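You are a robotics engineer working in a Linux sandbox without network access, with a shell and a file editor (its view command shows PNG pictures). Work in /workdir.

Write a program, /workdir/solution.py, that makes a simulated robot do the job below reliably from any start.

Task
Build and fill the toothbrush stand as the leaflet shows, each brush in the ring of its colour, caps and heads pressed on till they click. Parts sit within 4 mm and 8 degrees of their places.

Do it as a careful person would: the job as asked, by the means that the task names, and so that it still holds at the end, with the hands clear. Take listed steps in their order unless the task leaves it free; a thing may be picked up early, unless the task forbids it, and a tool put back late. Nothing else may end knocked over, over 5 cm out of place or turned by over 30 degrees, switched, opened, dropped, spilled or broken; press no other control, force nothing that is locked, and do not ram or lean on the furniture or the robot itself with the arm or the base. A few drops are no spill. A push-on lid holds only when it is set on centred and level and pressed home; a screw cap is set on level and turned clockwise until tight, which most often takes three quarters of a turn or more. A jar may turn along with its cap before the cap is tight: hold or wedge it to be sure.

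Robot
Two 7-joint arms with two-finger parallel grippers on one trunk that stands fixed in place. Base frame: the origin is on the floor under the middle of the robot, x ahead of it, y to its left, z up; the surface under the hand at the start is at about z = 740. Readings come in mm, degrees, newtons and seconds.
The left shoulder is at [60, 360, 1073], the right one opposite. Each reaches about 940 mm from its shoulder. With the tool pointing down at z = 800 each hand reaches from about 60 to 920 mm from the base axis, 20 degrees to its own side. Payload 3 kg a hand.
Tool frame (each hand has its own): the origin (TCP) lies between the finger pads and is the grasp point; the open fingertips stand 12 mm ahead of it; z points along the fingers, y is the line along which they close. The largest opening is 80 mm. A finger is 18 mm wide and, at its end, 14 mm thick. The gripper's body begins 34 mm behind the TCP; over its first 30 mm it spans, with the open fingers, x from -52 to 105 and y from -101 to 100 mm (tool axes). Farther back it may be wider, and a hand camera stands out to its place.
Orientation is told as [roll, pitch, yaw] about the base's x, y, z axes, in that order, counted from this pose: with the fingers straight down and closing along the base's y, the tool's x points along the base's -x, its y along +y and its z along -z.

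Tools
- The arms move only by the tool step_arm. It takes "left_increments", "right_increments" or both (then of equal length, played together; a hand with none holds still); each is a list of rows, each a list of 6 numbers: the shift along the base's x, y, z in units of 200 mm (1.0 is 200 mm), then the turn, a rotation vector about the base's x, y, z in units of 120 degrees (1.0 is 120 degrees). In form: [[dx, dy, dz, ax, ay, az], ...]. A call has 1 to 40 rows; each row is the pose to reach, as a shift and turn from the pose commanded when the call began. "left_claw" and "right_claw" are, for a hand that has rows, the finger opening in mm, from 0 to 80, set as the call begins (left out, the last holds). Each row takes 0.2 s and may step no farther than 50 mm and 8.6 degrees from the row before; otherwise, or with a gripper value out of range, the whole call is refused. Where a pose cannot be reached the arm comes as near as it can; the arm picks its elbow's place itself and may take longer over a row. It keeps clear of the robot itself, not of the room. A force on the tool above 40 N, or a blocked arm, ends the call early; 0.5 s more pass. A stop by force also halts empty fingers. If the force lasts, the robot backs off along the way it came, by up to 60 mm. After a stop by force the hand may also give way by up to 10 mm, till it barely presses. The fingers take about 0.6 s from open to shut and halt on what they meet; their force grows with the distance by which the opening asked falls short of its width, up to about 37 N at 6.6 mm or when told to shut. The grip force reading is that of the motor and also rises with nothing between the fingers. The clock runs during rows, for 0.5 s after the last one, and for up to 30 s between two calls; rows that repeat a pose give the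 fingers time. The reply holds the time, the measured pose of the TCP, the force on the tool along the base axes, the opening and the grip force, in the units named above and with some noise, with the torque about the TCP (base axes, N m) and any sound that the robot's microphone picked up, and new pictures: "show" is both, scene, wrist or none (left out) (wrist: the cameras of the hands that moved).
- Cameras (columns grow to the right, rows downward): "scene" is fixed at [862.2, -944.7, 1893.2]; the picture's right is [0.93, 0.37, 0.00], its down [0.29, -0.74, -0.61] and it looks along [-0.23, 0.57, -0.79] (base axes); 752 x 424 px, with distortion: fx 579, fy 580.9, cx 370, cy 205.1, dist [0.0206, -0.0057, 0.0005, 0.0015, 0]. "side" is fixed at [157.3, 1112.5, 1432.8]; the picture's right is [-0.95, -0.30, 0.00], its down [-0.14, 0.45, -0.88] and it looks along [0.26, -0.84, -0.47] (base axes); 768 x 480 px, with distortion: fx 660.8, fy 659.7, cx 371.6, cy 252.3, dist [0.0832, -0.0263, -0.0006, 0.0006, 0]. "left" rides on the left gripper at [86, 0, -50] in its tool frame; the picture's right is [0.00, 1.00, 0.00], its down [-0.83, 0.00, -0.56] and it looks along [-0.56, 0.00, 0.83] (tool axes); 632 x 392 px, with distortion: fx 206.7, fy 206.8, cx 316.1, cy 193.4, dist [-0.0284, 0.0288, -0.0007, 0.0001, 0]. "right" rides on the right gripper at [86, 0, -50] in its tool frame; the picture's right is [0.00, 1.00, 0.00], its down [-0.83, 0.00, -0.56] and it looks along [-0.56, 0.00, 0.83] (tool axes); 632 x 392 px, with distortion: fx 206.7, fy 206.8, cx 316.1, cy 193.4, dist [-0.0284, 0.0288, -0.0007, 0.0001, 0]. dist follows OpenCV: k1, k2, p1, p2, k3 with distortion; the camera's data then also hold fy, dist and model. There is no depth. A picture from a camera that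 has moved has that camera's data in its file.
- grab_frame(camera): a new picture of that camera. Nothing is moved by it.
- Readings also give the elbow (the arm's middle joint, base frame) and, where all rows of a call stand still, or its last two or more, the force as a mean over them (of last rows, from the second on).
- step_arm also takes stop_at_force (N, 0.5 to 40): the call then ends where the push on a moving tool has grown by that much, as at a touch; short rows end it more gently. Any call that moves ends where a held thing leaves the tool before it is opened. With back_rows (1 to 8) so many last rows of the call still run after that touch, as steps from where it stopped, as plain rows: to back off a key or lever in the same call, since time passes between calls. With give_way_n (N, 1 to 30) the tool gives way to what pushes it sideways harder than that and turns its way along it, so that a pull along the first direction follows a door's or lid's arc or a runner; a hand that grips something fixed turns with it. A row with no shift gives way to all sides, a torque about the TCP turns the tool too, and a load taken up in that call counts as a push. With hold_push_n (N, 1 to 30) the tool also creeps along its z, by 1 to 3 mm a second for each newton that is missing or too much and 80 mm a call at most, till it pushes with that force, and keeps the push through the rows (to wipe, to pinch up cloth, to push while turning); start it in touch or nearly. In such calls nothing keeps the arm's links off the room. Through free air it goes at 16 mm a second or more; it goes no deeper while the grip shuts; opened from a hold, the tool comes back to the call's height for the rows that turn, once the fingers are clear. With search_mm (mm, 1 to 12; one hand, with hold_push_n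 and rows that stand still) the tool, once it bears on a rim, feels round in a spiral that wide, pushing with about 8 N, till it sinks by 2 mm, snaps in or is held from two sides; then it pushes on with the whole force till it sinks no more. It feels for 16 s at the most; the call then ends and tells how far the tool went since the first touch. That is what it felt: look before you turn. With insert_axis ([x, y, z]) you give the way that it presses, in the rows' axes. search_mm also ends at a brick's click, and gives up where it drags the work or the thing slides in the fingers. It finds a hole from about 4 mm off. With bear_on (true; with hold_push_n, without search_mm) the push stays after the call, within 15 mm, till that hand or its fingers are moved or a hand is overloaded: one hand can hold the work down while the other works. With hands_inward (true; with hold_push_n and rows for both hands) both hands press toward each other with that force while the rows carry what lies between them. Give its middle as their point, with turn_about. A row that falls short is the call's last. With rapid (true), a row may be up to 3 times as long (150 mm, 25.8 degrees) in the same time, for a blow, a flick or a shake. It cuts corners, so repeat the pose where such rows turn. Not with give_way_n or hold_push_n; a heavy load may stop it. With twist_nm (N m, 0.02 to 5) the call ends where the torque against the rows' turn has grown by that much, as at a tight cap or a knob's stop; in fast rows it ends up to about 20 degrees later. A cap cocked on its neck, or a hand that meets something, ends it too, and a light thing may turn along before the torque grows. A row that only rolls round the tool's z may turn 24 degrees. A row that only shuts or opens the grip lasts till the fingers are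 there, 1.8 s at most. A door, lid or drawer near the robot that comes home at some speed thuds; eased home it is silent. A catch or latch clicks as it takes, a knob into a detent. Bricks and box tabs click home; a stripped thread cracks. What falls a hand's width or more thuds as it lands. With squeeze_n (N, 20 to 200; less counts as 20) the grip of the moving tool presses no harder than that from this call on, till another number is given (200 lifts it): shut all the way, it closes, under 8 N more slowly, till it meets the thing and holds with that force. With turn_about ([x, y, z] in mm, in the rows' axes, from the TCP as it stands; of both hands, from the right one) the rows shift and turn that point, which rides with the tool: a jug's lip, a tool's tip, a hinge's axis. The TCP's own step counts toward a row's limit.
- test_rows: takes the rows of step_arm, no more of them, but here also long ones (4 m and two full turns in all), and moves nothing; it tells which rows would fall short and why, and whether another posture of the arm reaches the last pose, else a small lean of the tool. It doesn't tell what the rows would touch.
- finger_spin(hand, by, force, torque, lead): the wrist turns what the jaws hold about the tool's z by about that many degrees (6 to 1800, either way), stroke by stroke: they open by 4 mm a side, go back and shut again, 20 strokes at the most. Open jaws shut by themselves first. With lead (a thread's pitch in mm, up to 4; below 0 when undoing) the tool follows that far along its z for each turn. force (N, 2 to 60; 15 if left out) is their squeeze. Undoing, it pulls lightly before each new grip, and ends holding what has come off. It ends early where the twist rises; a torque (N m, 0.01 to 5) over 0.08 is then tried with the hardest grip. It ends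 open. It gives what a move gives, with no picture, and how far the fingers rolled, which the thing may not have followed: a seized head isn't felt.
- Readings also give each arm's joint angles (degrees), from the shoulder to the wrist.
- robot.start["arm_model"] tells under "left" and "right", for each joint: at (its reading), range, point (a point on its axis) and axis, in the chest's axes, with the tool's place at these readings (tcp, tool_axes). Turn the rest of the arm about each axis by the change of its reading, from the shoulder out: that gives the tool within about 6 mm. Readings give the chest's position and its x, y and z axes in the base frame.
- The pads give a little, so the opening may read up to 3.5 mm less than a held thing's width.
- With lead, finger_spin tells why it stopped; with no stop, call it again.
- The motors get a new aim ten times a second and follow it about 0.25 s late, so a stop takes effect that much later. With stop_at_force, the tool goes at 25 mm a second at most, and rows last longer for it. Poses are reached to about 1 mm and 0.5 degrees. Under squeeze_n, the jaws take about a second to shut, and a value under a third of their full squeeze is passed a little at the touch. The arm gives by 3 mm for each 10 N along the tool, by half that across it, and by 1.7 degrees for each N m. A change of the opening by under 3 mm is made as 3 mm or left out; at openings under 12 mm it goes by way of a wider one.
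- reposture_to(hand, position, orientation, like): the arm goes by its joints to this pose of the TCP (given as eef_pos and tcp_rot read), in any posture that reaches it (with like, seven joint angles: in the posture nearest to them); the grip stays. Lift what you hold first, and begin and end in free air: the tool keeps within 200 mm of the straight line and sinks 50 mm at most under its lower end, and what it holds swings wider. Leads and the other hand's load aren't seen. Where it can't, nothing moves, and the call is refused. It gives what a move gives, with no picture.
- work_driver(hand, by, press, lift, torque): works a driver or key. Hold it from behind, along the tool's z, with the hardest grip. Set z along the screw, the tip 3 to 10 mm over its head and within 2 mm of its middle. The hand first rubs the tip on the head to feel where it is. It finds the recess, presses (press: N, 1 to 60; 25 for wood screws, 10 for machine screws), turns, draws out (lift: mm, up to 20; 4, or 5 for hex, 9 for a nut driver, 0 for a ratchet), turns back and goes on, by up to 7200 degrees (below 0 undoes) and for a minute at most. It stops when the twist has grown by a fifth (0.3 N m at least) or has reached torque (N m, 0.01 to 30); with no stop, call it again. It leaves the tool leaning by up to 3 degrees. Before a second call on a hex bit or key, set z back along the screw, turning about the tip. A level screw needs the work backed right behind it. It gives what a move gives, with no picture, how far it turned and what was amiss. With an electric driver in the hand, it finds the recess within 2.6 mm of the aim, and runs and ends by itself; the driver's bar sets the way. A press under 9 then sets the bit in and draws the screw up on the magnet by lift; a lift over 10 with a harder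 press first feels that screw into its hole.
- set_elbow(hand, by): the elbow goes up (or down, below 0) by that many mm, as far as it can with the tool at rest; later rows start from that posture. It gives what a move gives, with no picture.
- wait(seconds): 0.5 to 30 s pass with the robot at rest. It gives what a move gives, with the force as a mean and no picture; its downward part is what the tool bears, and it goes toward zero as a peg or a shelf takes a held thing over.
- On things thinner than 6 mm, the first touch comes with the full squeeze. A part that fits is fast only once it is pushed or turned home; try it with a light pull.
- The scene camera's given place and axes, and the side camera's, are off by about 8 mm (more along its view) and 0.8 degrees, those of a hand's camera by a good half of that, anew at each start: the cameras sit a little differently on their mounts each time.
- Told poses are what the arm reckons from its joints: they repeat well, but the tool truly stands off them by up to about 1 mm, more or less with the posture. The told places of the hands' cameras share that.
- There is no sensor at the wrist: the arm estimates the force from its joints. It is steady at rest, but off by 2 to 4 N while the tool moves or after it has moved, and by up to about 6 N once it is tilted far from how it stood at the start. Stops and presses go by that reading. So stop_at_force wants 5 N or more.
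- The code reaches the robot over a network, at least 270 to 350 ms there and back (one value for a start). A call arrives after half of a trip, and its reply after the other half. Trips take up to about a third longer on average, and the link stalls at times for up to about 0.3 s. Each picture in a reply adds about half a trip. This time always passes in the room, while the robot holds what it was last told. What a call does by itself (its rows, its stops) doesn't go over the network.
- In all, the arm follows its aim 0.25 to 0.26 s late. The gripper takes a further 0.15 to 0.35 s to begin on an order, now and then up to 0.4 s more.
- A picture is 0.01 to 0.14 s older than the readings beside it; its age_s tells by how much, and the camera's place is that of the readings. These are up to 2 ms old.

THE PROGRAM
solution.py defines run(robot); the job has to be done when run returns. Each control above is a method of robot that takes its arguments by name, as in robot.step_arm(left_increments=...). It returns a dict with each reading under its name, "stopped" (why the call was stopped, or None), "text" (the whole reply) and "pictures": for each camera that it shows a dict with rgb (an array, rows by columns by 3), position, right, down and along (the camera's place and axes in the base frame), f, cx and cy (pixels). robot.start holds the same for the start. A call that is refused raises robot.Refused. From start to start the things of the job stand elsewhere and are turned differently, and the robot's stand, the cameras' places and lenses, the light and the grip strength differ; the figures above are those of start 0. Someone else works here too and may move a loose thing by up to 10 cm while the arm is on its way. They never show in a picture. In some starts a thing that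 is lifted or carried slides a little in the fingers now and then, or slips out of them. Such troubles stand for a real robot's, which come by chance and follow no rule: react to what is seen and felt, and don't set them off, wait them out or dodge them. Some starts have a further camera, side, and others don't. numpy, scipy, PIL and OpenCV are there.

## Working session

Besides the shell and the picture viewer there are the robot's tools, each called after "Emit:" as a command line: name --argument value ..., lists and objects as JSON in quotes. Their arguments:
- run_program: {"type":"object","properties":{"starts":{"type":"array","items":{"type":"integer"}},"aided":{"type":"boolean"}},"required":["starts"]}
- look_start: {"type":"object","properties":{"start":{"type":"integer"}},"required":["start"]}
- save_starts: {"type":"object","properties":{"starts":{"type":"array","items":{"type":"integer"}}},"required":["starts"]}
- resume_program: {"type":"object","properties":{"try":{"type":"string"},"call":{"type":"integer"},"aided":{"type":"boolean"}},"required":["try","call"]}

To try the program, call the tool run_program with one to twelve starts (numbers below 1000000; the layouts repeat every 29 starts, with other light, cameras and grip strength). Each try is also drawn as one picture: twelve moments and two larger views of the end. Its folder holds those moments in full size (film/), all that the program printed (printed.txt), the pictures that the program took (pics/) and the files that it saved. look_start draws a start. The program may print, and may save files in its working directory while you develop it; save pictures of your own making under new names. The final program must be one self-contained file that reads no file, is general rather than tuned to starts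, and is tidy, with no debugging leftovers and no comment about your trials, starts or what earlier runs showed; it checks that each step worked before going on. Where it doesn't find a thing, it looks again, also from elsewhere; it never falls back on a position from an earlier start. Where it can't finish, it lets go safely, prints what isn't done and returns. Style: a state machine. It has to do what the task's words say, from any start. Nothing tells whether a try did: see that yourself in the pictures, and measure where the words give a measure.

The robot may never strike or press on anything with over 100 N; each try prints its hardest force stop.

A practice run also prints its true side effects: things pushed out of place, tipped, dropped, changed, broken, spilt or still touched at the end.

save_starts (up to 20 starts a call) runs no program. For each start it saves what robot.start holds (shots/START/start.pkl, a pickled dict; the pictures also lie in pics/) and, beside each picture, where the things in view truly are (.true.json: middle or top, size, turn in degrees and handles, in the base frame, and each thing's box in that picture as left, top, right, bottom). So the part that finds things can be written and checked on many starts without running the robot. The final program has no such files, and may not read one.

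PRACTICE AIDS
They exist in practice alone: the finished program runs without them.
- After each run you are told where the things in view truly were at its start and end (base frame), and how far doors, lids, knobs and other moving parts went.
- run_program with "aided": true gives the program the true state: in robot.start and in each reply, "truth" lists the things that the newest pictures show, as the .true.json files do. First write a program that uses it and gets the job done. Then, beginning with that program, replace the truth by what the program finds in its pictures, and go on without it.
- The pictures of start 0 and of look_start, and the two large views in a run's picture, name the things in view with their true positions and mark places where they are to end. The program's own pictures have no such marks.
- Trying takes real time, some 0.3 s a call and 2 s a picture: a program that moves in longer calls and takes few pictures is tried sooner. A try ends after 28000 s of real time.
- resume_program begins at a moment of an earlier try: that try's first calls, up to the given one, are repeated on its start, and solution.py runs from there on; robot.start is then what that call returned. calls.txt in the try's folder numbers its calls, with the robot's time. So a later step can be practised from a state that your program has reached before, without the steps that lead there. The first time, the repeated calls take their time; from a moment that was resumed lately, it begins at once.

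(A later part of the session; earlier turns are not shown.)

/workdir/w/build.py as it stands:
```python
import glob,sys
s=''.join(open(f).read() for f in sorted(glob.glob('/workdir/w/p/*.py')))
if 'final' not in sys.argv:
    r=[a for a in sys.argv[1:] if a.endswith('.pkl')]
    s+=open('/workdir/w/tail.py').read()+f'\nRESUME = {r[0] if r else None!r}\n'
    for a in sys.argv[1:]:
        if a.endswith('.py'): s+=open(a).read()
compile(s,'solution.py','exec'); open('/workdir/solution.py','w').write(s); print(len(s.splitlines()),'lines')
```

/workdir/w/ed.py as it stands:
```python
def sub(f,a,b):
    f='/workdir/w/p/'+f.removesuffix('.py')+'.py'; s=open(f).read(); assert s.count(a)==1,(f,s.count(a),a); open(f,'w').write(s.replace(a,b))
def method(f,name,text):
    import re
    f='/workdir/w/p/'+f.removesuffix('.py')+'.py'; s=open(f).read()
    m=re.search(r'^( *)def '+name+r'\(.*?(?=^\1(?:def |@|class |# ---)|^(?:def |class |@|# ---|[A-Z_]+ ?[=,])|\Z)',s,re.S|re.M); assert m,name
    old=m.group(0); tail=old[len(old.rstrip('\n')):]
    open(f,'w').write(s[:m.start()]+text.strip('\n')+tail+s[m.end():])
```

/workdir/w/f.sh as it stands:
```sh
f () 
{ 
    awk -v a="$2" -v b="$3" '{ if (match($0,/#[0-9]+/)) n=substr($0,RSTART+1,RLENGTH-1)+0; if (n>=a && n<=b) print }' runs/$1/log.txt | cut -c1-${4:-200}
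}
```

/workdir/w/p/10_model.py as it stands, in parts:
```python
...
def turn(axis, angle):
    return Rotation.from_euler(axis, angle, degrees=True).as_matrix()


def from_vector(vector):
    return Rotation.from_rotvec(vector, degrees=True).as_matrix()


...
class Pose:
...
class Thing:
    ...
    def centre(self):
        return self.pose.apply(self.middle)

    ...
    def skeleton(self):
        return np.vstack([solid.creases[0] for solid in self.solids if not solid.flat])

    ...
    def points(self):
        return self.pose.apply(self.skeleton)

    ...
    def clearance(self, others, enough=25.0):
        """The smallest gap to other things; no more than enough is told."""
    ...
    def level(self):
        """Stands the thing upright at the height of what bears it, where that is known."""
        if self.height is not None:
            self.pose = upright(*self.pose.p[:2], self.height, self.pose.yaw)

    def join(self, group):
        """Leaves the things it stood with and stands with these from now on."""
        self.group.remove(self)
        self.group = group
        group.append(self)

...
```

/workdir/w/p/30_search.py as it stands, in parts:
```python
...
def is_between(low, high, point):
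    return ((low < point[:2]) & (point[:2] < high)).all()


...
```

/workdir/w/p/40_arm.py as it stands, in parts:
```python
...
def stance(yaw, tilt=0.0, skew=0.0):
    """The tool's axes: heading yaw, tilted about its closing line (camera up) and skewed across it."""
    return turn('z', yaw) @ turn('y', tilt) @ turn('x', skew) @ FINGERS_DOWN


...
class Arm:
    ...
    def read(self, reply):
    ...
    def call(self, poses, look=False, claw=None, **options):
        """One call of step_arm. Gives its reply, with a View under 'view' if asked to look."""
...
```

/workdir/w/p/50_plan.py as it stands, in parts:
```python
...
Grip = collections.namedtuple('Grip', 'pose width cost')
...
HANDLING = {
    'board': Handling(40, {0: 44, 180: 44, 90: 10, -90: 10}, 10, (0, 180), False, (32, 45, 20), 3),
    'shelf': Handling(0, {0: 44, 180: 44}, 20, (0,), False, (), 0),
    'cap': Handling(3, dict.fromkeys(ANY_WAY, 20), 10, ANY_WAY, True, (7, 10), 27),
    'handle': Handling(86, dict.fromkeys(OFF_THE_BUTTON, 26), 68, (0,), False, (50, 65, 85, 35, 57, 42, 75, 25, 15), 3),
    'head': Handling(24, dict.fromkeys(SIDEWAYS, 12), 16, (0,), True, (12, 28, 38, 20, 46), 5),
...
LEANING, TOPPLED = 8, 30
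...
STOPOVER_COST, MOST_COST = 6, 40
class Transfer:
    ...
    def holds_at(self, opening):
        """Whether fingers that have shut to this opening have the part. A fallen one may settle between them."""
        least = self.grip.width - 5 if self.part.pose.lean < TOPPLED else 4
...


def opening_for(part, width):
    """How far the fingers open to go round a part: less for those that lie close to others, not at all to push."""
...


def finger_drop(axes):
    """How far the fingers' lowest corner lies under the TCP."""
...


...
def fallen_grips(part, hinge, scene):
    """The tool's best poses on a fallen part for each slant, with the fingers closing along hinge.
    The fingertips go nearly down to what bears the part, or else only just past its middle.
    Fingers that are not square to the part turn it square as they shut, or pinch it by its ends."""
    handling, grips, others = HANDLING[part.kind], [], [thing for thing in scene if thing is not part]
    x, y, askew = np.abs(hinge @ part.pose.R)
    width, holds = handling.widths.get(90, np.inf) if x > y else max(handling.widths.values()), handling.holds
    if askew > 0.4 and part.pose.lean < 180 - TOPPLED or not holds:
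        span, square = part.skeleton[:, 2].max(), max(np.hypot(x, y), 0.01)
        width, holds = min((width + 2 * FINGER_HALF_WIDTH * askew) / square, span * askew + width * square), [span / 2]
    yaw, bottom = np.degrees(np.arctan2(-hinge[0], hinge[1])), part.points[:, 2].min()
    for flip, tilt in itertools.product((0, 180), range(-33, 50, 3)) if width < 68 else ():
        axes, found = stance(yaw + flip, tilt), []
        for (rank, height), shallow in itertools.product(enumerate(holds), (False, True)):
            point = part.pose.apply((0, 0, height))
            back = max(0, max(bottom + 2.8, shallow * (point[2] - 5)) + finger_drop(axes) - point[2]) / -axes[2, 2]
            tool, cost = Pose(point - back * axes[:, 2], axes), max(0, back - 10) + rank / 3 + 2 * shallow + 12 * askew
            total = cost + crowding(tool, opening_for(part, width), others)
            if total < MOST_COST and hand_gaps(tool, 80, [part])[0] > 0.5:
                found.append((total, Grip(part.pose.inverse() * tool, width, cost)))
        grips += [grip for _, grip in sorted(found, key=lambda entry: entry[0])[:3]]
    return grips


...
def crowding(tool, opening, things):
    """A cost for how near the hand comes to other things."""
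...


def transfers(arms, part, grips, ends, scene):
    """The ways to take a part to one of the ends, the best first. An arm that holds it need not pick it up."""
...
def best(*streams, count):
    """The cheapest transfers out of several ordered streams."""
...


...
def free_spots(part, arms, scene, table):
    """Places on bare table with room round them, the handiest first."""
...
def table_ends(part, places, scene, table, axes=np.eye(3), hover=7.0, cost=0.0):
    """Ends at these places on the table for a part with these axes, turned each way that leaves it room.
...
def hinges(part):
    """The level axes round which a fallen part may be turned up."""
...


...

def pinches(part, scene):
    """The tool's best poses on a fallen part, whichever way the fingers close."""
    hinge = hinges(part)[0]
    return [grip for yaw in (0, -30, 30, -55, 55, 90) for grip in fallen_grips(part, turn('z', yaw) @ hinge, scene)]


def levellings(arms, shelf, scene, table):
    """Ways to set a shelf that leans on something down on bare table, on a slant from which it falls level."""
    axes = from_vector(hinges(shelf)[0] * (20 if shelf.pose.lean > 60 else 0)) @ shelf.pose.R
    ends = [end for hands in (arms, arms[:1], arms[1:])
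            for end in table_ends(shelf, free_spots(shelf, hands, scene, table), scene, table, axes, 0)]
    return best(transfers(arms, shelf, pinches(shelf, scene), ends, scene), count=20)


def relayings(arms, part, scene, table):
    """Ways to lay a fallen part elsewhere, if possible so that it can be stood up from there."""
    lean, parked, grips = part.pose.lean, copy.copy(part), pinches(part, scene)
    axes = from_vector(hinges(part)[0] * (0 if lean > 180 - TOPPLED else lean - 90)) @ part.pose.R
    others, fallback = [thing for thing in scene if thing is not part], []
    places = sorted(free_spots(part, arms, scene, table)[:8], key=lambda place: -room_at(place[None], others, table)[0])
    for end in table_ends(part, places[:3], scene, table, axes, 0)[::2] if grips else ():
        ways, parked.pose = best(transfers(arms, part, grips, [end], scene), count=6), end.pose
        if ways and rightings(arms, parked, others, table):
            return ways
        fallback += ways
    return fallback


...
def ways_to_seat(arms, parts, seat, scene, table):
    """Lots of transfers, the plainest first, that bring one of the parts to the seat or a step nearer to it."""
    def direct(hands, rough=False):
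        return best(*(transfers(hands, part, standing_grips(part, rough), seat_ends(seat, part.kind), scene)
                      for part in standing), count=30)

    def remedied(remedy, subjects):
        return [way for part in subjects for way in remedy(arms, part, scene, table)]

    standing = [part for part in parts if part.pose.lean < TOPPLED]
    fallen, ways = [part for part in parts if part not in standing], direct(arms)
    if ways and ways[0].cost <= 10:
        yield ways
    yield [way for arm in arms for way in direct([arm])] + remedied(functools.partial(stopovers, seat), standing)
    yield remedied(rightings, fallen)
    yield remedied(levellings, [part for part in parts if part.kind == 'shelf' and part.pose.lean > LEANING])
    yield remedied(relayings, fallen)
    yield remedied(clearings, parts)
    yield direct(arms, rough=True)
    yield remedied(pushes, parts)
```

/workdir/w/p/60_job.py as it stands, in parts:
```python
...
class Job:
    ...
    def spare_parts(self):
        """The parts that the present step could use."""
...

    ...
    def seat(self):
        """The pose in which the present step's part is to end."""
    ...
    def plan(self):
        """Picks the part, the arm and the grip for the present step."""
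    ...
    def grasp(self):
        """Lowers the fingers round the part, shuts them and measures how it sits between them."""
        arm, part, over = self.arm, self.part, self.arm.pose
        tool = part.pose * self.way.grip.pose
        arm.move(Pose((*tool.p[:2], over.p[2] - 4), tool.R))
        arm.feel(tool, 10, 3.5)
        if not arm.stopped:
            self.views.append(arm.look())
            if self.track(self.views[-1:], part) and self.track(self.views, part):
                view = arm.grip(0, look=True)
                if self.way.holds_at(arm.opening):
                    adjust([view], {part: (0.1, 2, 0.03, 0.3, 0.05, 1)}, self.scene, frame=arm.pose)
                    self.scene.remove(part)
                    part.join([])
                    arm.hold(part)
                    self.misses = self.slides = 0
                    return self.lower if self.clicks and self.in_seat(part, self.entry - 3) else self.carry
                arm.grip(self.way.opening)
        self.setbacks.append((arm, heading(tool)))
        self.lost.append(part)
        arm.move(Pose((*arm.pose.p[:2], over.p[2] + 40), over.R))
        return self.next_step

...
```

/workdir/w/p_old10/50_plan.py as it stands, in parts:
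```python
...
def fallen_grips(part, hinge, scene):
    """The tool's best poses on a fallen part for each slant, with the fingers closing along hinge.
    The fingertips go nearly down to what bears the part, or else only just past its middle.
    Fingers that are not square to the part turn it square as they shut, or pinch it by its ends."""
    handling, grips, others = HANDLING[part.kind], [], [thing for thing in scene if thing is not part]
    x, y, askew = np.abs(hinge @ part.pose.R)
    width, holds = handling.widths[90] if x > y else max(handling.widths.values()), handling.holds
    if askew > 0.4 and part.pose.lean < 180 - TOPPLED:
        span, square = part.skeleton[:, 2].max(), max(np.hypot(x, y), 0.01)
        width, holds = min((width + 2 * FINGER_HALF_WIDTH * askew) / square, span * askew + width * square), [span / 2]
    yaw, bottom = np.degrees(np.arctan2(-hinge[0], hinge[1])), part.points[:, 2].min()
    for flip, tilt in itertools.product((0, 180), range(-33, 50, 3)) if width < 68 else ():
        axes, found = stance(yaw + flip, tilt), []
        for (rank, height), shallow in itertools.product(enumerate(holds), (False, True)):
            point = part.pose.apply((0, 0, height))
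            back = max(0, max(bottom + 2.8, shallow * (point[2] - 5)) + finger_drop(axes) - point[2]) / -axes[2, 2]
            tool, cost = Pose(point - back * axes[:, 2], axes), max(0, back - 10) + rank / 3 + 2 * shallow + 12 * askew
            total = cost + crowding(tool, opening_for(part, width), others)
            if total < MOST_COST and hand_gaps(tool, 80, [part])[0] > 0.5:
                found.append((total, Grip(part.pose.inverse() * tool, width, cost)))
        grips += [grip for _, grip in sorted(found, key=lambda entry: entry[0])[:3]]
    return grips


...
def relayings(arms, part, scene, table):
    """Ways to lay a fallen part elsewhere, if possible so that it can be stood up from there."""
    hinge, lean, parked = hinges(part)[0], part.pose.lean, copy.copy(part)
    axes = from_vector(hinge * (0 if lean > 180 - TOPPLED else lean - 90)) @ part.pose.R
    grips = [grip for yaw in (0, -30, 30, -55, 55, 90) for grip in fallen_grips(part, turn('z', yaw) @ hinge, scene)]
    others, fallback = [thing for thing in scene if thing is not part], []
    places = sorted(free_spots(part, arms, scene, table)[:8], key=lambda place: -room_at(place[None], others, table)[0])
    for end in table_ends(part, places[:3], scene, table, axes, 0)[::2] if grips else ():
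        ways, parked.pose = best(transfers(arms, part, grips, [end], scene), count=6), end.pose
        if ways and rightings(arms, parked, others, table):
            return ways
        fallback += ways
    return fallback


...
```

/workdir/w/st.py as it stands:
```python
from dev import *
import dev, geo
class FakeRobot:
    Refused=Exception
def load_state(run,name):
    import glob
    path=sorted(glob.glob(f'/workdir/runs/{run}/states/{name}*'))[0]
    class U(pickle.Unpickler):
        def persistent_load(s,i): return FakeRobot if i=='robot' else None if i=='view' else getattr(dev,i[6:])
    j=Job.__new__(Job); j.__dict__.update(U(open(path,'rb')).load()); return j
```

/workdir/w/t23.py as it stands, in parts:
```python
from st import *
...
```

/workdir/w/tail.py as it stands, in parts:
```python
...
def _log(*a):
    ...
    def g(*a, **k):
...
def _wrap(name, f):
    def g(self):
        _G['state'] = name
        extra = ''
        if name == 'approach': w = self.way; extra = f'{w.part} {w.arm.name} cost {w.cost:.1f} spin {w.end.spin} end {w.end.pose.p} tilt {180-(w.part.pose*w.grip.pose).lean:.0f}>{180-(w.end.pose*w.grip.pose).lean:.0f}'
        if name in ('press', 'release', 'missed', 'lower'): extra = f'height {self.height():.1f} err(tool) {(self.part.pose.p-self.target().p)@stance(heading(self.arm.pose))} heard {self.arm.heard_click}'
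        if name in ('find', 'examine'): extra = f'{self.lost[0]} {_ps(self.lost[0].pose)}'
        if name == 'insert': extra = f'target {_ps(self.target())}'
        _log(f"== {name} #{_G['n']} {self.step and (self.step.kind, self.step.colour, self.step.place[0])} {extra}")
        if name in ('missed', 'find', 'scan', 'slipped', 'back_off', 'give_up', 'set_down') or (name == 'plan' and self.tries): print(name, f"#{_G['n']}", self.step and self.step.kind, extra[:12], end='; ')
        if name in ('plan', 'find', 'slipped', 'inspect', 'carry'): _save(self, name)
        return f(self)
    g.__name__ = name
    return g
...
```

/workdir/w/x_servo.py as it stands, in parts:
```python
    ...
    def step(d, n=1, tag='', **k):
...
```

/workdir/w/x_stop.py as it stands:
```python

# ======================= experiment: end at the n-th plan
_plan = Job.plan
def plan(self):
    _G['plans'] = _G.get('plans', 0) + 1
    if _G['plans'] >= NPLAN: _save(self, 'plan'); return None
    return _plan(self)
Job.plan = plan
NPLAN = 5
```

```bash
cd /workdir/w; cat t42.py; cat x_drop.py; ls ../runs | tail -32; grep -l "slipped" ../runs/03[6-9]*/printed.txt | while read f; do echo $f; grep -o "slipped #[0-9]* [a-z]*" $f | tr '\n' ';'; echo; done
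```

```text
from st import *
run,state,ns=sys.argv[1:4]
j=load_state(run,state); R=load_run(run); j.views=[rview(R[int(n)]) for n in ns.split(',')]
t0=time.time(); print(j.seek(230,LEAD), time.time()-t0); part=j.lost[0]; orient(j.views,part,j.scene); print(part.pose.p,part.pose.R[:,2],belief(j.views,part,j.scene))
t0=time.time()
W=sorted(ways_to_seat(j.arms,j.spare_parts(),j.seat(),j.obstacles,j.table),key=lambda w:w.cost)
print(len(W),'%.0fs'%(time.time()-t0),j.step)
for w in W[:4]:
    a=w.part.pose*w.grip.pose; b=w.end.pose*w.grip.pose
    print('  ',w.part,w.arm.name,'%.1f'%w.cost,w.end.spin,w.end.pose.p,'yaw %.0f lean %.0f'%(w.end.pose.yaw,w.end.pose.lean),'grip',w.grip.pose.p,'h%.0f/%.0f > /%.0f'%(heading(a),180-a.lean,180-b.lean),np.round(hand_gaps(a,w.opening,[t for t in j.obstacles if t is not w.part]),1))

# ======================= experiment: let parts fall on purpose
_carry = Job.carry
def carry(self):
    if 'drops' not in _G:
        rng = np.random.default_rng(int(abs(sum(self.robot.start['left_eef_pos']) * 10)) + SEED)
        kinds = ['head'] + list(rng.choice(KINDS, NDROP - 1, replace=False))
        _G['drops'] = {rng.choice([i for i, s in enumerate(STEPS) if s.kind == k]): rng.uniform(25, 330) for k in kinds}
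    i = STEPS.index(self.step)
    if i in _G['drops'] and self.way.to_seat:
        f = _G['drops'].pop(i); arm = self.arm
        poses = sum(arm.through(arm.route(self.tool_for(self.entry + 40), self.obstacles), 32, 7.8), [])
        d = np.cumsum([length(b.p - a.p) for a, b in zip([arm.pose] + poses, poses)]); poses = poses[:max(2, min(int((d < f).sum()), len(poses) - 2))]
        arm.move(*poses[1::3], poses[-1])
        _log('   DROP', self.part, self.part.pose.p); print(f"DROP #{_G['n']} {self.part}", end='; ')
        arm.call([arm.pose.shifted((poses[-1].p - poses[-2].p) * 0.3)] * 2, claw=min(80, arm.opening + 6))
        arm.part = None
        raise Slipped
    return _carry(self)
Job.carry = carry
KINDS = ['board', 'shelf', 'cap', 'handle', 'timer', 'dispenser', 'cup']; NDROP = 5; SEED = 1
033_start420
033_start421
033_start422
034_start419
035_start440
035_start441
035_start442
035_start443
035_start444
035_start445
036_start441
037_start440
038_start500
038_start501
038_start502
038_start503
038_start504
038_start505
038_start506
038_start507
039_start508
039_start509
039_start510
039_start511
039_start512
039_start513
039_start514
039_start515
039_start516
039_start517
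039_start518
039_start521
../runs/038_start501/printed.txt
slipped #182 handle;slipped #298 timer;slipped #324 timer;
../runs/038_start506/printed.txt
slipped #42 board;
../runs/039_start511/printed.txt
slipped #76 shelf;slipped #101 shelf;slipped #126 shelf;
../runs/039_start516/printed.txt
slipped #177 handle;
```

```bash
cd /workdir/w; cat > t52.py <<'E'
from st import *
import os
rng=np.random.default_rng(int(sys.argv[1]))
RAD={'handle':12.8,'dispenser':15.1,'timer':11.8,'head':7.6,'cap':10}
runs=sorted(glob.glob('/workdir/runs/03[89]_*'))
n=0
while n<int(sys.argv[2]):
    run=os.path.basename(rng.choice(runs)); st=os.path.basename(rng.choice(glob.glob(f'/workdir/runs/{run}/states/*plan.pkl')))
    j=load_state(run,st)
    if j.step.kind not in RAD: continue
    for t in j.base.group: t.level()
    part=j.spare_parts()[0]; part.join([]); part.height=None
    F=[t for t in j.scene if t.kind in('base','rack','holder','rest')]; f=F[rng.integers(len(F))]
    a,b=f.solids[0].a,f.solids[0].b; r=RAD[part.kind]; L=part.skeleton[:,2].max(); side=rng.integers(4)
    if side%2: a,b=b,a
    fr=f.pose*Pose(R=turn('z',90*side)); x=rng.uniform(-a,a)
    part.pose=fr*Pose((x,b+r+0.3,r),turn('z',180*rng.integers(2))@turn('y',90)@turn('z',180))*Pose((0,0,-L/2))
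    if part.clearance(j.scene)<0 or not is_between(j.table.low+20,j.table.high-20,part.centre): continue
    n+=1; out=[]; t0=time.time()
    for k in range(4):
        for i,W in enumerate(ways_to_seat(j.arms,[part],j.seat(),j.obstacles,j.table)):
            if W: break
        if not W: out.append('NONE'); break
        w=min(W,key=lambda w:w.cost); out.append(['','right','level','relay','clear','rough','push'][i]+' %.0f'%w.cost)
        if i<=3: break
        out[-1]+=' %s'%np.round(fr.R.T@(w.end.pose.p-w.part.pose.p))[:2]
        w.part.pose=w.end.pose
    print(run,st,part,f.kind,side,part.centre.round(),out,'%.0fs'%(time.time()-t0),flush=True)
E
(timeout 560 python3 t52.py 1 20 > o1.txt 2>&1 &); timeout 560 python3 t52.py 2 20 > o2.txt 2>&1; cat o1.txt o2.txt
```

```text
039_start509 0257_plan.pkl orange head rack 3 [ 764. -392.  748.] ['relay 14'] 25s
039_start518 0097_plan.pkl cap rest 3 [686. 195. 750.] ['relay 14'] 33s
038_start505 0222_plan.pkl blue head holder 2 [515. 391. 748.] ['right 10'] 9s
039_start515 0144_plan.pkl cap holder 3 [442. 421. 750.] ['relay 20'] 29s
038_start502 0181_plan.pkl orange handle base 1 [334. -28. 753.] ['push 12 [32. 62.]', 'right 14'] 68s
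038_start502 0266_plan.pkl timer holder 3 [397.  91. 752.] ['right 11'] 5s
039_start510 0272_plan.pkl dispenser rest 2 [736. 516. 755.] ['right 5'] 21s
039_start508 0276_plan.pkl dispenser rest 0 [781. 222. 755.] ['right 11'] 12s
038_start507 0277_plan.pkl dispenser rest 2 [548. 395. 755.] ['right 7'] 15s
038_start505 0257_plan.pkl timer rack 2 [ 517. -237.  752.] ['push 14 [12. 27.]', 'right 6'] 37s
039_start521 0248_plan.pkl green head base 0 [ 780. -125.  748.] ['NONE'] 34s
039_start513 0197_plan.pkl pink head rack 3 [ 716. -435.  748.] ['relay 20'] 28s
039_start517 0232_plan.pkl green head rack 1 [ 712. -152.  748.] ['clear 1 [-226.  248.]', 'clear 0 [-251.  -86.]', 'push 16 [26. 16.]', 'relay 18'] 73s
039_start518 0234_plan.pkl blue head rack 2 [ 680. -211.  748.] ['relay 25'] 32s
039_start516 0194_plan.pkl orange handle rest 1 [764. 479. 753.] ['right 20'] 9s
039_start516 0267_plan.pkl orange head rack 3 [ 724. -420.  748.] ['relay 14'] 46s
039_start509 0181_plan.pkl orange handle rack 3 [ 698. -414.  753.] ['clear 2 [ 204. -259.]', 'relay 10'] 43s
039_start509 0093_plan.pkl cap rack 3 [ 689. -411.  750.] ['relay 19'] 16s
039_start513 0100_plan.pkl cap base 2 [819.  69. 750.] ['NONE'] 6s
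038_start506 0292_plan.pkl timer rack 3 [ 759. -355.  752.] ['relay 6'] 17s
039_start516 0249_plan.pkl blue head base 1 [583. 194. 748.] ['push 26 [30. -0.]', 'right 11'] 48s
038_start501 0104_plan.pkl cap holder 3 [622. 273. 750.] ['clear 0 [-139. -337.]', 'relay 22'] 29s
039_start508 0120_plan.pkl pink handle holder 3 [612.  58. 753.] ['push 16 [15. 26.]', 'right 9'] 35s
039_start518 0118_plan.pkl pink handle rack 2 [ 688. -277.  753.] ['clear 6 [187. 272.]', 'clear 7 [432.  39.]', 'clear 12 [501. 201.]', 'clear 13 [274. 231.]'] 77s
038_start503 0301_plan.pkl dispenser rest 2 [616. 223. 755.] ['right 9'] 20s
039_start509 0275_plan.pkl timer holder 2 [502. 189. 752.] ['relay 5'] 38s
039_start510 0169_plan.pkl orange handle rest 3 [811. 266. 753.] ['right 7'] 11s
039_start510 0086_plan.pkl cap holder 1 [724. 266. 750.] ['clear 0 [ 66. 370.]', 'push 16 [-70.   4.]', 'right 8'] 31s
039_start509 0093_plan.pkl cap rest 2 [656. 440. 750.] ['relay 24'] 11s
039_start509 0110_plan.pkl cap holder 2 [507. 239. 750.] ['clear 1 [-104.   23.]', 'NONE'] 11s
039_start509 0131_plan.pkl pink handle rack 1 [ 658. -193.  753.] ['clear 2 [-253.  109.]', 'clear 4 [-179.  440.]', 'relay 14'] 64s
038_start502 0146_plan.pkl green handle rack 1 [ 557. -305.  753.] ['right 14'] 7s
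038_start503 0130_plan.pkl cap base 3 [ 488. -334.  750.] ['relay 26'] 15s
038_start501 0139_plan.pkl green handle rack 3 [ 684. -451.  753.] ['relay 7'] 45s
039_start516 0169_plan.pkl orange handle base 2 [455. -53. 753.] ['push 21 [-69.  13.]', 'push 18 [-13.  15.]', 'right 6'] 83s
038_start501 0139_plan.pkl green handle rack 1 [ 718. -223.  753.] ['right 9'] 10s
```

```bash
cd /workdir/w; sed -i 's/^NPLAN = .*/NPLAN = 4/' x_stop.py; python3 - <<'E'
s=open('/workdir/w/tail.py').read()
s=s.replace("""        return f(self)
    g.__name__ = name""","""        try: return f(self)
        except (Slipped, Blocked, GiveUp, self.robot.Refused): raise
        except Exception: _log(_tb.format_exc()); print(_tb.format_exc()[-600:]); raise
    g.__name__ = name""")
open('/workdir/w/tail.py','w').write(s)
E
python3 build.py x_stop.py /workdir/runs/039_start511/states/0144_plan.pkl
```

```text
2293 lines
```

Emit:
resume_program --try "039_start511" --call 144

```text
start 511: the program ran to its end; ended at 539 s after 66 calls; force stops 1, the hardest at 153 N; side effects: none; picture: runs/040_start511/film.png
truly, at the start (base frame, mm): bamboo base middle [574.0, 8.0, 753.0], turned 171.0 degrees; side board middle [589.0, 400.0, 784.0], turned -118.0 degrees; rinsing cup middle [491.0, 186.0, 775.0], turned -110.0 degrees; side board middle [561.0, 347.0, 784.0], turned -118.0 degrees; rinsing cup middle [453.0, 329.0, 775.0], turned -102.0 degrees; brush shelf middle [715.0, 342.0, 762.0], turned -87.0 degrees; pink brush handle middle [665.0, -279.0, 810.0], turned -91.0 degrees; green brush handle middle [667.0, -179.0, 810.0], turned -91.0 degrees; blue brush handle middle [665.0, -329.0, 810.0], turned -91.0 degrees; orange brush handle middle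 [666.0, -229.0, 810.0], turned -91.0 degrees; toothpaste dispenser middle [471.0, -212.0, 789.0], turned -16.0 degrees; sand timer middle [531.0, -123.0, 774.0], turned -21.0 degrees; pin cap middle [500.0, 599.0, 747.0], turned -118.0 degrees; pin cap middle [496.0, 496.0, 747.0], turned -52.0 degrees; pink brush head middle [616.0, -228.0, 778.0], turned -91.0 degrees; green brush head middle [614.0, -328.0, 778.0], turned -91.0 degrees
truly, at the end (base frame, mm): bamboo base middle [574.0, 8.0, 753.0], turned 171.0 degrees; side board middle [689.0, -49.0, 787.0], turned 171.0 degrees; rinsing cup middle [491.0, 186.0, 775.0], turned -110.0 degrees; side board middle [447.0, -13.0, 787.0], turned 171.0 degrees; rinsing cup middle [399.0, 332.0, 775.0], turned -135.0 degrees; brush shelf middle [654.0, 283.0, 748.0], turned -59.0 degrees; pink brush handle middle [665.0, -279.0, 810.0], turned -91.0 degrees; green brush handle middle [667.0, -179.0, 810.0], turned -91.0 degrees; blue brush handle middle [665.0, -329.0, 810.0], turned -91.0 degrees; orange brush handle middle [666.0, -229.0, 810.0], turned -91.0 degrees; toothpaste dispenser middle [471.0, -212.0, 789.0], turned -16.0 degrees; sand timer middle [531.0, -123.0, 774.0], turned -21.0 degrees; pin cap middle [500.0, 599.0, 747.0], turned -118.0 degrees; pin cap middle [496.0, 496.0, 747.0], turned -52.0 degrees; pink brush head middle [616.0, -228.0, 778.0], turned -91.0 degrees; green brush head middle [614.0, -328.0, 778.0], turned -91.0 degrees
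plan #144 shelf ; find #153 shelf shelf [690.8; plan #169 shelf ; find #176 shelf shelf [653.8; plan #190 shelf ; find #196 shelf shelf [653.3; | placed 2 calls 210 cpu 38
```

```bash
cd /workdir; . w/f.sh; f 040_start511 144 200 250 | grep -v "search"
```

```text
== plan #144 ('shelf', 'white', 0) 
== approach #145 ('shelf', 'white', 0) shelf left cost 8.3 spin None end [670.  605.  750.6] tilt 3>3
   #146 t389 l n20 [687.9 308.3 844.7] h-54/3 e[-0.3 -0.1 -0.2] 0.5 F[0.4, -0.4, 0.5] w56.8 q3:-19    LOOK
  fit shelf v1 d(tool)[0.03, -0.18, -0.35] r[0.3 0.2 0.1] -> [690.6 308.  750.9] y-89.6 l27.1 q0.99/451 c0.99
   #147 t391 l n3 [688.1 308.1 793.1] h-54/3 e[-0.  -0.2  0.1] 0.3 F[-0.7, 1.8, 0.8] w56.8 q3:-16    LOOK
  fit shelf v2 d(tool)[-0.17, 0.15, -0.09] r[-0.8 -0.6  0. ] -> [690.8 308.  751. ] y-89.5 l28.0 q1.00/818 c0.99
== grasp #147 ('shelf', 'white', 0) 
   #148 t393 l n1 [688.6 309.  789.6] h-54/3 e[0.5 0.7 0.5] 0.2 F[-0.7, 0.4, -0.2] w56.8 q3:-16    
   #149 t395 l n8 [687.7 307.2 763.2] h-54/4 e[-0.4 -1.1 -0.1] 0.4 F[-0.3, 0.1, -0.2] w57.0 q3:-15 {'stop_at_force': 10}   
   #150 t396 l n1 [687.7 307.5 763.1] h-54/3 e[ 0.   0.3 -0.1] 0.1 F[-0.6, 0.5, -0.5] w56.8 q3:-15    LOOK
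  fit shelf v1 d(tool)[0.48, -1.82, -0.26] r[-0.8  0.6  0.5] -> [689.  307.3 751.3] y-90.2 l28.4 q0.46/283 c0.34
  fit shelf v3 d(tool)[-0.48, 1.82, 0.24] r[ 0.7 -0.6 -0.4] -> [690.8 308.  751.1] y-89.5 l28.1 q0.81/1107 c0.72
   #151 t398 l n2 [693.8 310.2 777.4] h-55/4 e[ 6.1  2.7 14.3] 0.8 F[1.2, 0.5, 3.4] w0.0 q3:-16   1 (left hand): the force on the tool passed its limit at 153 LOOK
   #152 t400 l n2 [693.6 309.7 776.7] h-55/4 e[-0.2 -0.5 -0.7] 0.0 F[0.4, 0.7, 0.6] w56.1 q3:-16    
   #153 t402 l n2 [694.1 309.7 832.4] h-54/3 e[ 0.5  0.  -0.7] 0.2 F[-0.6, 0.2, -0.5] w56.1 q3:-19    
== next_step #153 ('shelf', 'white', 0) 
== find #153 ('shelf', 'white', 0) shelf [690.8 308.  751.1] y-89.5 l28.1
   #155 t404 l n7 [678.3 319.4 994.3] h-60/20 e[-1.  -0.5  0.2] 0.4 F[0.0, 0.1, -0.2] w80.0 q3:-31    LOOK
   #157 t409 l n14 [743.4 355.4 982.6] h-140/5 e[ 0.5 -0.1  0. ] 0.4 F[-0.9, -0.4, -0.3] w80.0 q3:-13    LOOK
   #159 t415 l n24 [673.1 303.5 994.3] h20/20 e[-0.1  0.3  0.2] 0.2 F[-0.5, 0.6, 0.3] w80.0 q3:-38    LOOK
  locate shelf 0.96 [653.1 285.4 743.9] y-58.8 l8.4
== examine #159 ('shelf', 'white', 0) shelf [653.1 285.4 743.9] y-58.8 l8.4
   #162 t422 l n6 [637.1 279.3 871.1] h20/5 e[ 0.1  0.1 -0.3] 0.1 F[-0.6, 0.3, -0.8] w80.0 q3:-26    LOOK
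   #164 t426 l n14 [627.1 327.5 861.5] h-60/12 e[ 0.  -0.1 -0.1] 0.3 F[-1.3, -0.4, -0.6] w80.0 q3:-4    LOOK
   #166 t430 l n15 [640.3 274.7 871.7] h-140/20 e[ 0.1 -0.1  0.3] 0.2 F[0.3, 1.5, -0.4] w80.0 q3:-13    LOOK
   #168 t436 l n21 [650.4 270.6 871.1] h23/10 e[ 0.4 -0.3 -0.4] 0.4 F[-0.8, 1.9, -0.9] w80.0 q3:-25    
   #169 t440 l n13 [653.8 269.4 871.4] h100/5 e[-0.8  0.3  0. ] 0.5 F[-1.5, 0.6, -0.2] w80.0 q3:-38    LOOK
  locate shelf 0.98 [653.  284.9 743.9] y-58.8 l8.5
  orient shelf [653.  284.9 743.4] y-58.8 l8.5 centre [651.8 284.2 753.1] axis [-0.13, -0.08, 0.99] b0.98
== next_step #169 ('shelf', 'white', 0) 
== plan #169 ('shelf', 'white', 0) 
== approach #171 ('shelf', 'white', 0) shelf left cost 5.7 spin None end [640.  605.  743.4] tilt 21>21
   #172 t454 l n19 [655.8 283.  833.3] h-23/21 e[ 0.1 -0.1 -0.3] 0.2 F[1.2, -0.7, 0.1] w57.0 q3:12    LOOK
  fit shelf v1 d(tool)[-0.33, 0.18, -0.61] r[-0.7 -0.4 -0.3] -> [653.6 284.9 743.9] y-58.8 l9.3 q0.99/359 c0.95
   #173 t456 l n3 [656.5 283.4 782.4] h-23/20 e[ 0.4  0.4 -0.2] 0.2 F[0.8, 0.2, -0.7] w57.0 q3:11    LOOK
  fit shelf v2 d(tool)[-0.17, 0.07, -0.1] r[-0.1 -0.  -0.1] -> [653.8 284.9 743.9] y-58.7 l9.5 q0.99/660 c0.96
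== grasp #173 ('shelf', 'white', 0) 
   #174 t457 l n1 [655.9 282.9 778.8] h-23/21 e[-0.3 -0.   0.4] 0.3 F[0.5, 0.4, -0.4] w57.0 q3:10    
   #175 t459 l n6 [656.9 282.7 765. ] h-23/21 e[ 0.7 -0.2  6.9] 0.3 F[-1.4, -1.5, 0.4] w57.0 q3:10 {'stop_at_force': 10}  6 (left hand): the force on the tool changed by as much as w 
   #176 t461 l n2 [655.9 282.8 822. ] h-23/20 e[-1.   0.1 -0.4] 0.6 F[-0.4, -1.0, -1.7] w57.0 q3:11    
== next_step #176 ('shelf', 'white', 0) 
== find #176 ('shelf', 'white', 0) shelf [653.8 284.9 743.9] y-58.7 l9.5
   #178 t463 l n7 [639.7 288.6 988.2] h-20/20 e[ 0.3 -0.1  0.2] 0.3 F[0.6, -1.5, -0.8] w80.0 q3:12    LOOK
   #180 t468 l n14 [665.2 357.4 976.4] h-100/5 e[-0.1  0.5 -0. ] 0.5 F[0.3, 0.0, -0.5] w80.0 q3:19    LOOK
   #182 t472 l n14 [666.6 284.3 987.7] h180/20 e[ 0.3  0.3 -0.3] 0.4 F[0.3, 2.3, 0.4] w80.0 q3:30    LOOK
  locate shelf 0.99 [653.2 284.7 744.2] y-58.8 l8.2
== examine #182 ('shelf', 'white', 0) shelf [653.2 284.7 744.2] y-58.8 l8.2
   #184 t478 l n6 [667.  283.6 871.6] h180/5 e[-0.8 -0.4 -0.1] 0.2 F[-0.9, 0.4, -0.7] w80.0 q3:26    LOOK
   #186 t482 l n14 [661.  332.5 862.1] h-100/12 e[ 0.4 -0.3  0.2] 0.1 F[-0.9, 0.8, 0.2] w80.0 q3:19    LOOK
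   #188 t487 l n15 [666.2 279.  871.3] h-20/20 e[-0.2  0.3 -0.4] 0.2 F[-0.1, -0.5, 0.2] w80.0 q3:-2    LOOK
   #190 t491 l n15 [627.6 240.8 862.2] h60/12 e[ 0.3 -0.2  0.3] 0.4 F[-0.5, 0.8, 0.1] w80.0 q3:-22    LOOK
  locate shelf 0.96 [653.4 284.5 743.7] y-58.8 l8.6
  orient shelf [653.4 284.5 743.5] y-58.8 l8.6 centre [652.2 283.7 753.2] axis [-0.13, -0.08, 0.99] b0.96
== next_step #190 ('shelf', 'white', 0) 
== plan #190 ('shelf', 'white', 0) 
== approach #191 ('shelf', 'white', 0) shelf left cost 5.8 spin None end [640.  605.  743.5] tilt 3>3
   #192 t502 l n14 [653.4 283.8 832.3] h-23/3 e[ 0.3 -0.1  0.5] 0.4 F[-0.4, -0.4, -0.3] w57.0 q3:2    LOOK
  fit shelf v1 d(tool)[0.19, -0.1, -0.15] r[-0.5 -0.4  0. ] -> [653.2 284.4 743.7] y-58.8 l9.3 q0.98/390 c0.98
   #193 t504 l n3 [652.6 283.3 779.1] h-23/3 e[-0.2 -0.5 -1.1] 0.2 F[-0.4, 0.0, 0.1] w57.0 q3:2    LOOK
  fit shelf v2 d(tool)[-0.09, -0.07, -0.18] r[0.3 0.2 0. ] -> [653.3 284.3 743.9] y-58.8 l8.9 q0.99/734 c0.96
== grasp #193 ('shelf', 'white', 0) 
   #194 t506 l n1 [652.7 284.  776.1] h-23/3 e[-0.2  0.2  1. ] 0.2 F[0.1, 1.2, 0.2] w57.0 q3:2    
   #195 t508 l n6 [653.4 283.7 765.2] h-23/3 e[ 0.5 -0.1  9.2] 0.1 F[-0.3, 0.1, -0.7] w57.0 q3:2 {'stop_at_force': 10}  6 (left hand): the force on the tool changed by as much as w 
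   #196 t509 l n2 [652.6 284.5 817.9] h-23/3 e[-0.8  0.8 -1.2] 0.4 F[0.8, 1.2, -1.3] w57.0 q3:2    
== next_step #196 ('shelf', 'white', 0) 
== find #196 ('shelf', 'white', 0) shelf [653.3 284.3 743.9] y-58.8 l8.9
   #198 t512 l n7 [638.8 287.7 988.9] h-20/20 e[-0.2 -0.6  0.9] 0.2 F[-0.6, 0.3, -0.7] w80.0 q3:1    LOOK
   #200 t516 l n14 [665.3 357.  976.6] h-100/5 e[0.5 0.5 0.2] 0.3 F[-1.1, 0.6, 0.4] w80.0 q3:8    LOOK
```

View /workdir/runs/040_start511/film.png

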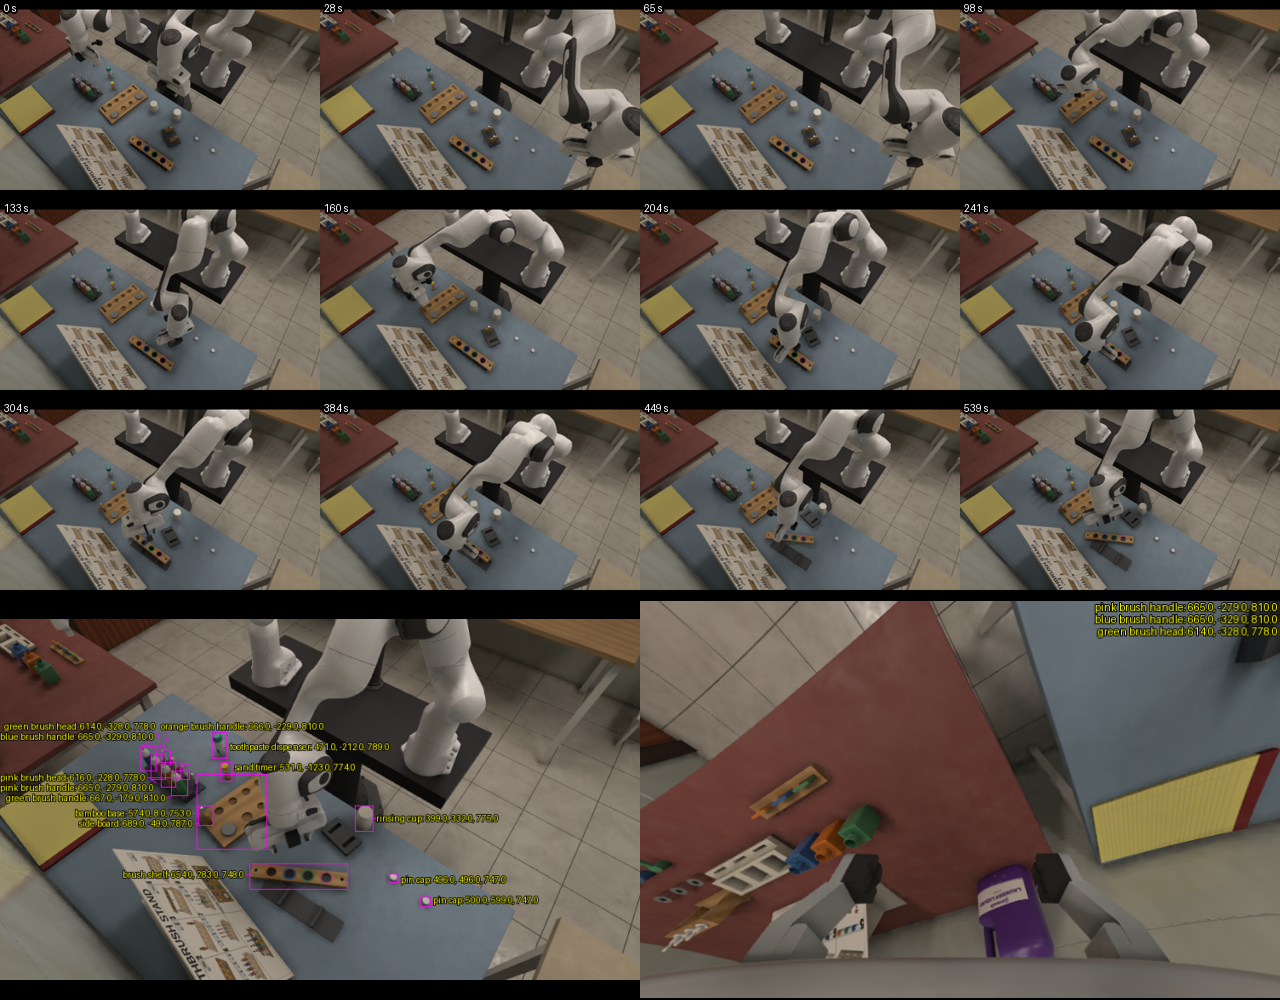

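```bash
cd /workdir/w; cat > e.py <<'E'
from ed import *
import re
s=open('p/50_plan.py').read()
a=s.index('def pinches('); b=s.index('def relayings(')
s=s[:a]+'''def levellings(arms, shelf, scene, table):
    """Ways to set a shelf that leans on something down on bare table, where it falls level by itself.
    The fingers close square across it and reach well under both of its upper edges."""
    grips = []
    for yaw, tilt, skew in itertools.product((0, 180), (0, 10, -10, 20), range(-30, 31, 5)):
        axes, up = stance(yaw, tilt), turn('x', skew)[:, 2]
        edge = (0, -22, 5) @ np.abs(up)
        grips += [Grip(Pose((offset, 0, 5) + up * (edge - depth + finger_drop(axes)), turn('x', skew) @ axes), 44,
                       abs(tilt) / 4 + abs(skew) / 8 + abs(offset) / 25 + 3 * (8 - depth))
                  for offset in (0, -30, 30, -75, 75, -105, 105) for depth in (8, 6.5, 5)]
    ends = [end for hands in (arms, arms[:1], arms[1:])
            for end in table_ends(shelf, free_spots(shelf, hands, scene, table)[:6], scene, table, shelf.pose.R)]
    return best(transfers(arms, shelf, free_grips(shelf, grips, scene), ends, scene), count=20)


'''+s[b:]
open('p/50_plan.py','w').write(s)
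sub('50_plan','''    lean, parked, grips = part.pose.lean, copy.copy(part), pinches(part, scene)
    axes = from_vector(hinges(part)[0] * (0 if lean > 180 - TOPPLED else lean - 90)) @ part.pose.R
''','''    hinge, lean, parked = hinges(part)[0], part.pose.lean, copy.copy(part)
    axes = from_vector(hinge * (0 if lean > 180 - TOPPLED else lean - 90)) @ part.pose.R
    grips = [grip for yaw in (0, -30, 30, -55, 55, 90) for grip in fallen_grips(part, turn('z', yaw) @ hinge, scene)]
''')
sub('50_plan',"    if askew > 0.4 and part.pose.lean < 180 - TOPPLED or not holds:","    if askew > 0.4 and part.pose.lean < 180 - TOPPLED:")
sub('50_plan',"handling.widths.get(90, np.inf) if x > y","handling.widths[90] if x > y")
sub('50_plan',"""    yaw, bottom = np.degrees(np.arctan2(-hinge[0], hinge[1])), part.points[:, 2].min()
""","""    yaw, bottom = np.degrees(np.arctan2(-hinge[0], hinge[1])), part.points[:, 2].min()
    past = 5 + 22 * min(x, y) * (part.kind == 'board')
""")
sub('50_plan',"""            back = max(0, max(bottom + 2.8, shallow * (point[2] - 5)) + finger_drop(axes) - point[2]) / -axes[2, 2]
""","""            back = max(0, max(bottom + 2.8, shallow * (point[2] - past)) + finger_drop(axes) - point[2]) / -axes[2, 2]
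""")
sub('50_plan',"""    fallen, ways = [part for part in parts if part not in standing], direct(arms)
""","""    fallen, ways = [part for part in parts if part not in standing and HANDLING[part.kind].holds], direct(arms)
""")
sub('50_plan',"""    return best(transfers(arms, shelf, free_grips(shelf, grips, scene), ends, scene), count=20)
""","""    others = [thing for thing in scene if thing is not shelf]
    grips = [grip for grip in grips if crowding(shelf.pose * grip.pose, opening_for(shelf, 44), others) < MOST_COST]
    return best(transfers(arms, shelf, grips, ends, scene), count=20)
""")
method('40_arm','grip','''
    def grip(self, opening, look=False, squeeze=200):
        if opening > self.opening:
            self.part = None
        return self.call([self.pose] * 2, look, opening, squeeze_n=squeeze).get('view')
''')
sub('60_job',"""                view = arm.grip(0, look=True)
                if self.way.holds_at(arm.opening):
""","""                if part.pose.lean > LEANING:
                    arm.grip(0, squeeze=20)
                view = not arm.stopped and arm.grip(0, look=True)
                if not arm.stopped and self.way.holds_at(arm.opening):
""")
sub('60_job','''        """Lowers the fingers round the part, shuts them and measures how it sits between them."""''',
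'''        """Lowers the fingers round the part, shuts them (gently at first unless it stands) and measures how it sits."""''')
E
python3 e.py; awk 'length>120' p/*.py; python3 t23.py 039_start511:0144_plan  035_start443:0106_plan 040_start511:0169_plan
```

```text
039_start511:0144_plan lot 2 20 10s Step(kind='shelf', colour='white', place=(0, 40, 66))
   shelf left 14.7 None [670.   605.   757.59] yaw -29 lean 27 grip [105.     0.48   6.03] 56 h-89/2 > /2 spare 155 78 [25.   1.6]
   shelf left 14.8 None [670.   605.   757.59] yaw 1 lean 27 grip [105.     0.48   6.03] 56 h-89/2 > /2 spare 155 46 [25.   1.6]
   shelf left 15.0 None [670.   605.   757.59] yaw -29 lean 27 grip [0.   1.56 9.3 ] 56 h-89/7 > /7 spare 189 160 [23.3  1.8]
   shelf left 15.0 None [670.   605.   757.59] yaw 61 lean 27 grip [105.     0.48   6.03] 56 h-89/2 > /2 spare 155 51 [25.   1.6]
035_start443:0106_plan lot 2 20 15s Step(kind='shelf', colour='white', place=(0, 40, 66))
   shelf left 20.2 None [600.   515.   757.42] yaw -166 lean 28 grip [30.    1.69  8.63] 56 h-76/10 > /10 spare 126 229 [9.4 2.9]
   shelf left 20.4 None [690.   545.   757.42] yaw 14 lean 28 grip [30.    1.69  8.63] 56 h-76/10 > /10 spare 126 143 [9.4 2.9]
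   shelf left 20.4 None [690.   545.   757.42] yaw -16 lean 28 grip [30.    1.69  8.63] 56 h-76/10 > /10 spare 126 149 [9.4 2.9]
   shelf left 20.5 None [690.   545.   757.42] yaw -166 lean 28 grip [30.    1.69  8.63] 56 h-76/10 > /10 spare 126 136 [9.4 2.9]
040_start511:0169_plan lot 2 20 7s Step(kind='shelf', colour='white', place=(0, 40, 66))
   shelf left 9.2 None [640.   605.   750.44] yaw -29 lean 8 grip [-30.     0.78  13.93] 56 h-59/3 > /3 spare 225 196 [25.   2.4]
   shelf left 9.3 None [640.   605.   750.44] yaw -89 lean 8 grip [-30.     0.78  13.93] 56 h-59/3 > /3 spare 225 168 [25.   2.4]
   shelf left 9.4 None [640.   605.   750.44] yaw 31 lean 8 grip [-30.     0.78  13.93] 56 h-59/3 > /3 spare 225 195 [25.   2.4]
   shelf left 9.4 None [640.   605.   750.44] yaw -119 lean 8 grip [-30.     0.78  13.93] 56 h-59/3 > /3 spare 225 152 [25.   2.4]
```

```bash
cd /workdir/w; python3 -c "
from ed import *
sub('50_plan','abs(offset) / 25 + 3','abs(offset) / 15 + 3')"; python3 build.py x_stop.py /workdir/runs/039_start511/states/0144_plan.pkl
```

```text
2300 lines
```

Emit:
resume_program --try "039_start511" --call 144

```text
start 511: the program ran to its end; ended at 555 s after 64 calls; force stops 0; side effects: none; picture: runs/041_start511/film.png
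truly, at the start (base frame, mm): bamboo base middle [574.0, 8.0, 753.0], turned 171.0 degrees; side board middle [589.0, 400.0, 784.0], turned -118.0 degrees; rinsing cup middle [491.0, 186.0, 775.0], turned -110.0 degrees; side board middle [561.0, 347.0, 784.0], turned -118.0 degrees; rinsing cup middle [453.0, 329.0, 775.0], turned -102.0 degrees; brush shelf middle [715.0, 342.0, 762.0], turned -87.0 degrees; pink brush handle middle [665.0, -279.0, 810.0], turned -91.0 degrees; green brush handle middle [667.0, -179.0, 810.0], turned -91.0 degrees; blue brush handle middle [665.0, -329.0, 810.0], turned -91.0 degrees; orange brush handle middle [666.0, -229.0, 810.0], turned -91.0 degrees; toothpaste dispenser middle [471.0, -212.0, 789.0], turned -16.0 degrees; sand timer middle [531.0, -123.0, 774.0], turned -21.0 degrees; pin cap middle [500.0, 599.0, 747.0], turned -118.0 degrees; pin cap middle [496.0, 496.0, 747.0], turned -52.0 degrees; pink brush head middle [616.0, -228.0, 778.0], turned -91.0 degrees; green brush head middle [614.0, -328.0, 778.0], turned -91.0 degrees
truly, at the end (base frame, mm): bamboo base middle [574.0, 8.0, 753.0], turned 171.0 degrees; side board middle [689.0, -49.0, 787.0], turned 171.0 degrees; rinsing cup middle [491.0, 186.0, 775.0], turned -110.0 degrees; side board middle [448.0, -12.0, 787.0], turned 171.0 degrees; rinsing cup middle [453.0, 329.0, 775.0], turned -102.0 degrees; brush shelf middle [568.0, -30.0, 811.0], turned 171.0 degrees; pink brush handle middle [665.0, -279.0, 810.0], turned -91.0 degrees; green brush handle middle [667.0, -179.0, 810.0], turned -91.0 degrees; blue brush handle middle [665.0, -329.0, 810.0], turned -91.0 degrees; orange brush handle middle [666.0, -229.0, 810.0], turned -91.0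 degrees; toothpaste dispenser middle [471.0, -212.0, 789.0], turned -16.0 degrees; sand timer middle [531.0, -123.0, 774.0], turned -21.0 degrees; pin cap middle [500.0, 599.0, 747.0], turned -118.0 degrees; pin cap middle [496.0, 496.0, 747.0], turned -52.0 degrees; pink brush head middle [616.0, -228.0, 778.0], turned -91.0 degrees; green brush head middle [614.0, -328.0, 778.0], turned -91.0 degrees
plan #144 shelf ; slipped #153 shelf ; find #155 shelf shelf [679.3; plan #168 shelf ; plan #191 shelf ; | placed 3 calls 208 cpu 42
```

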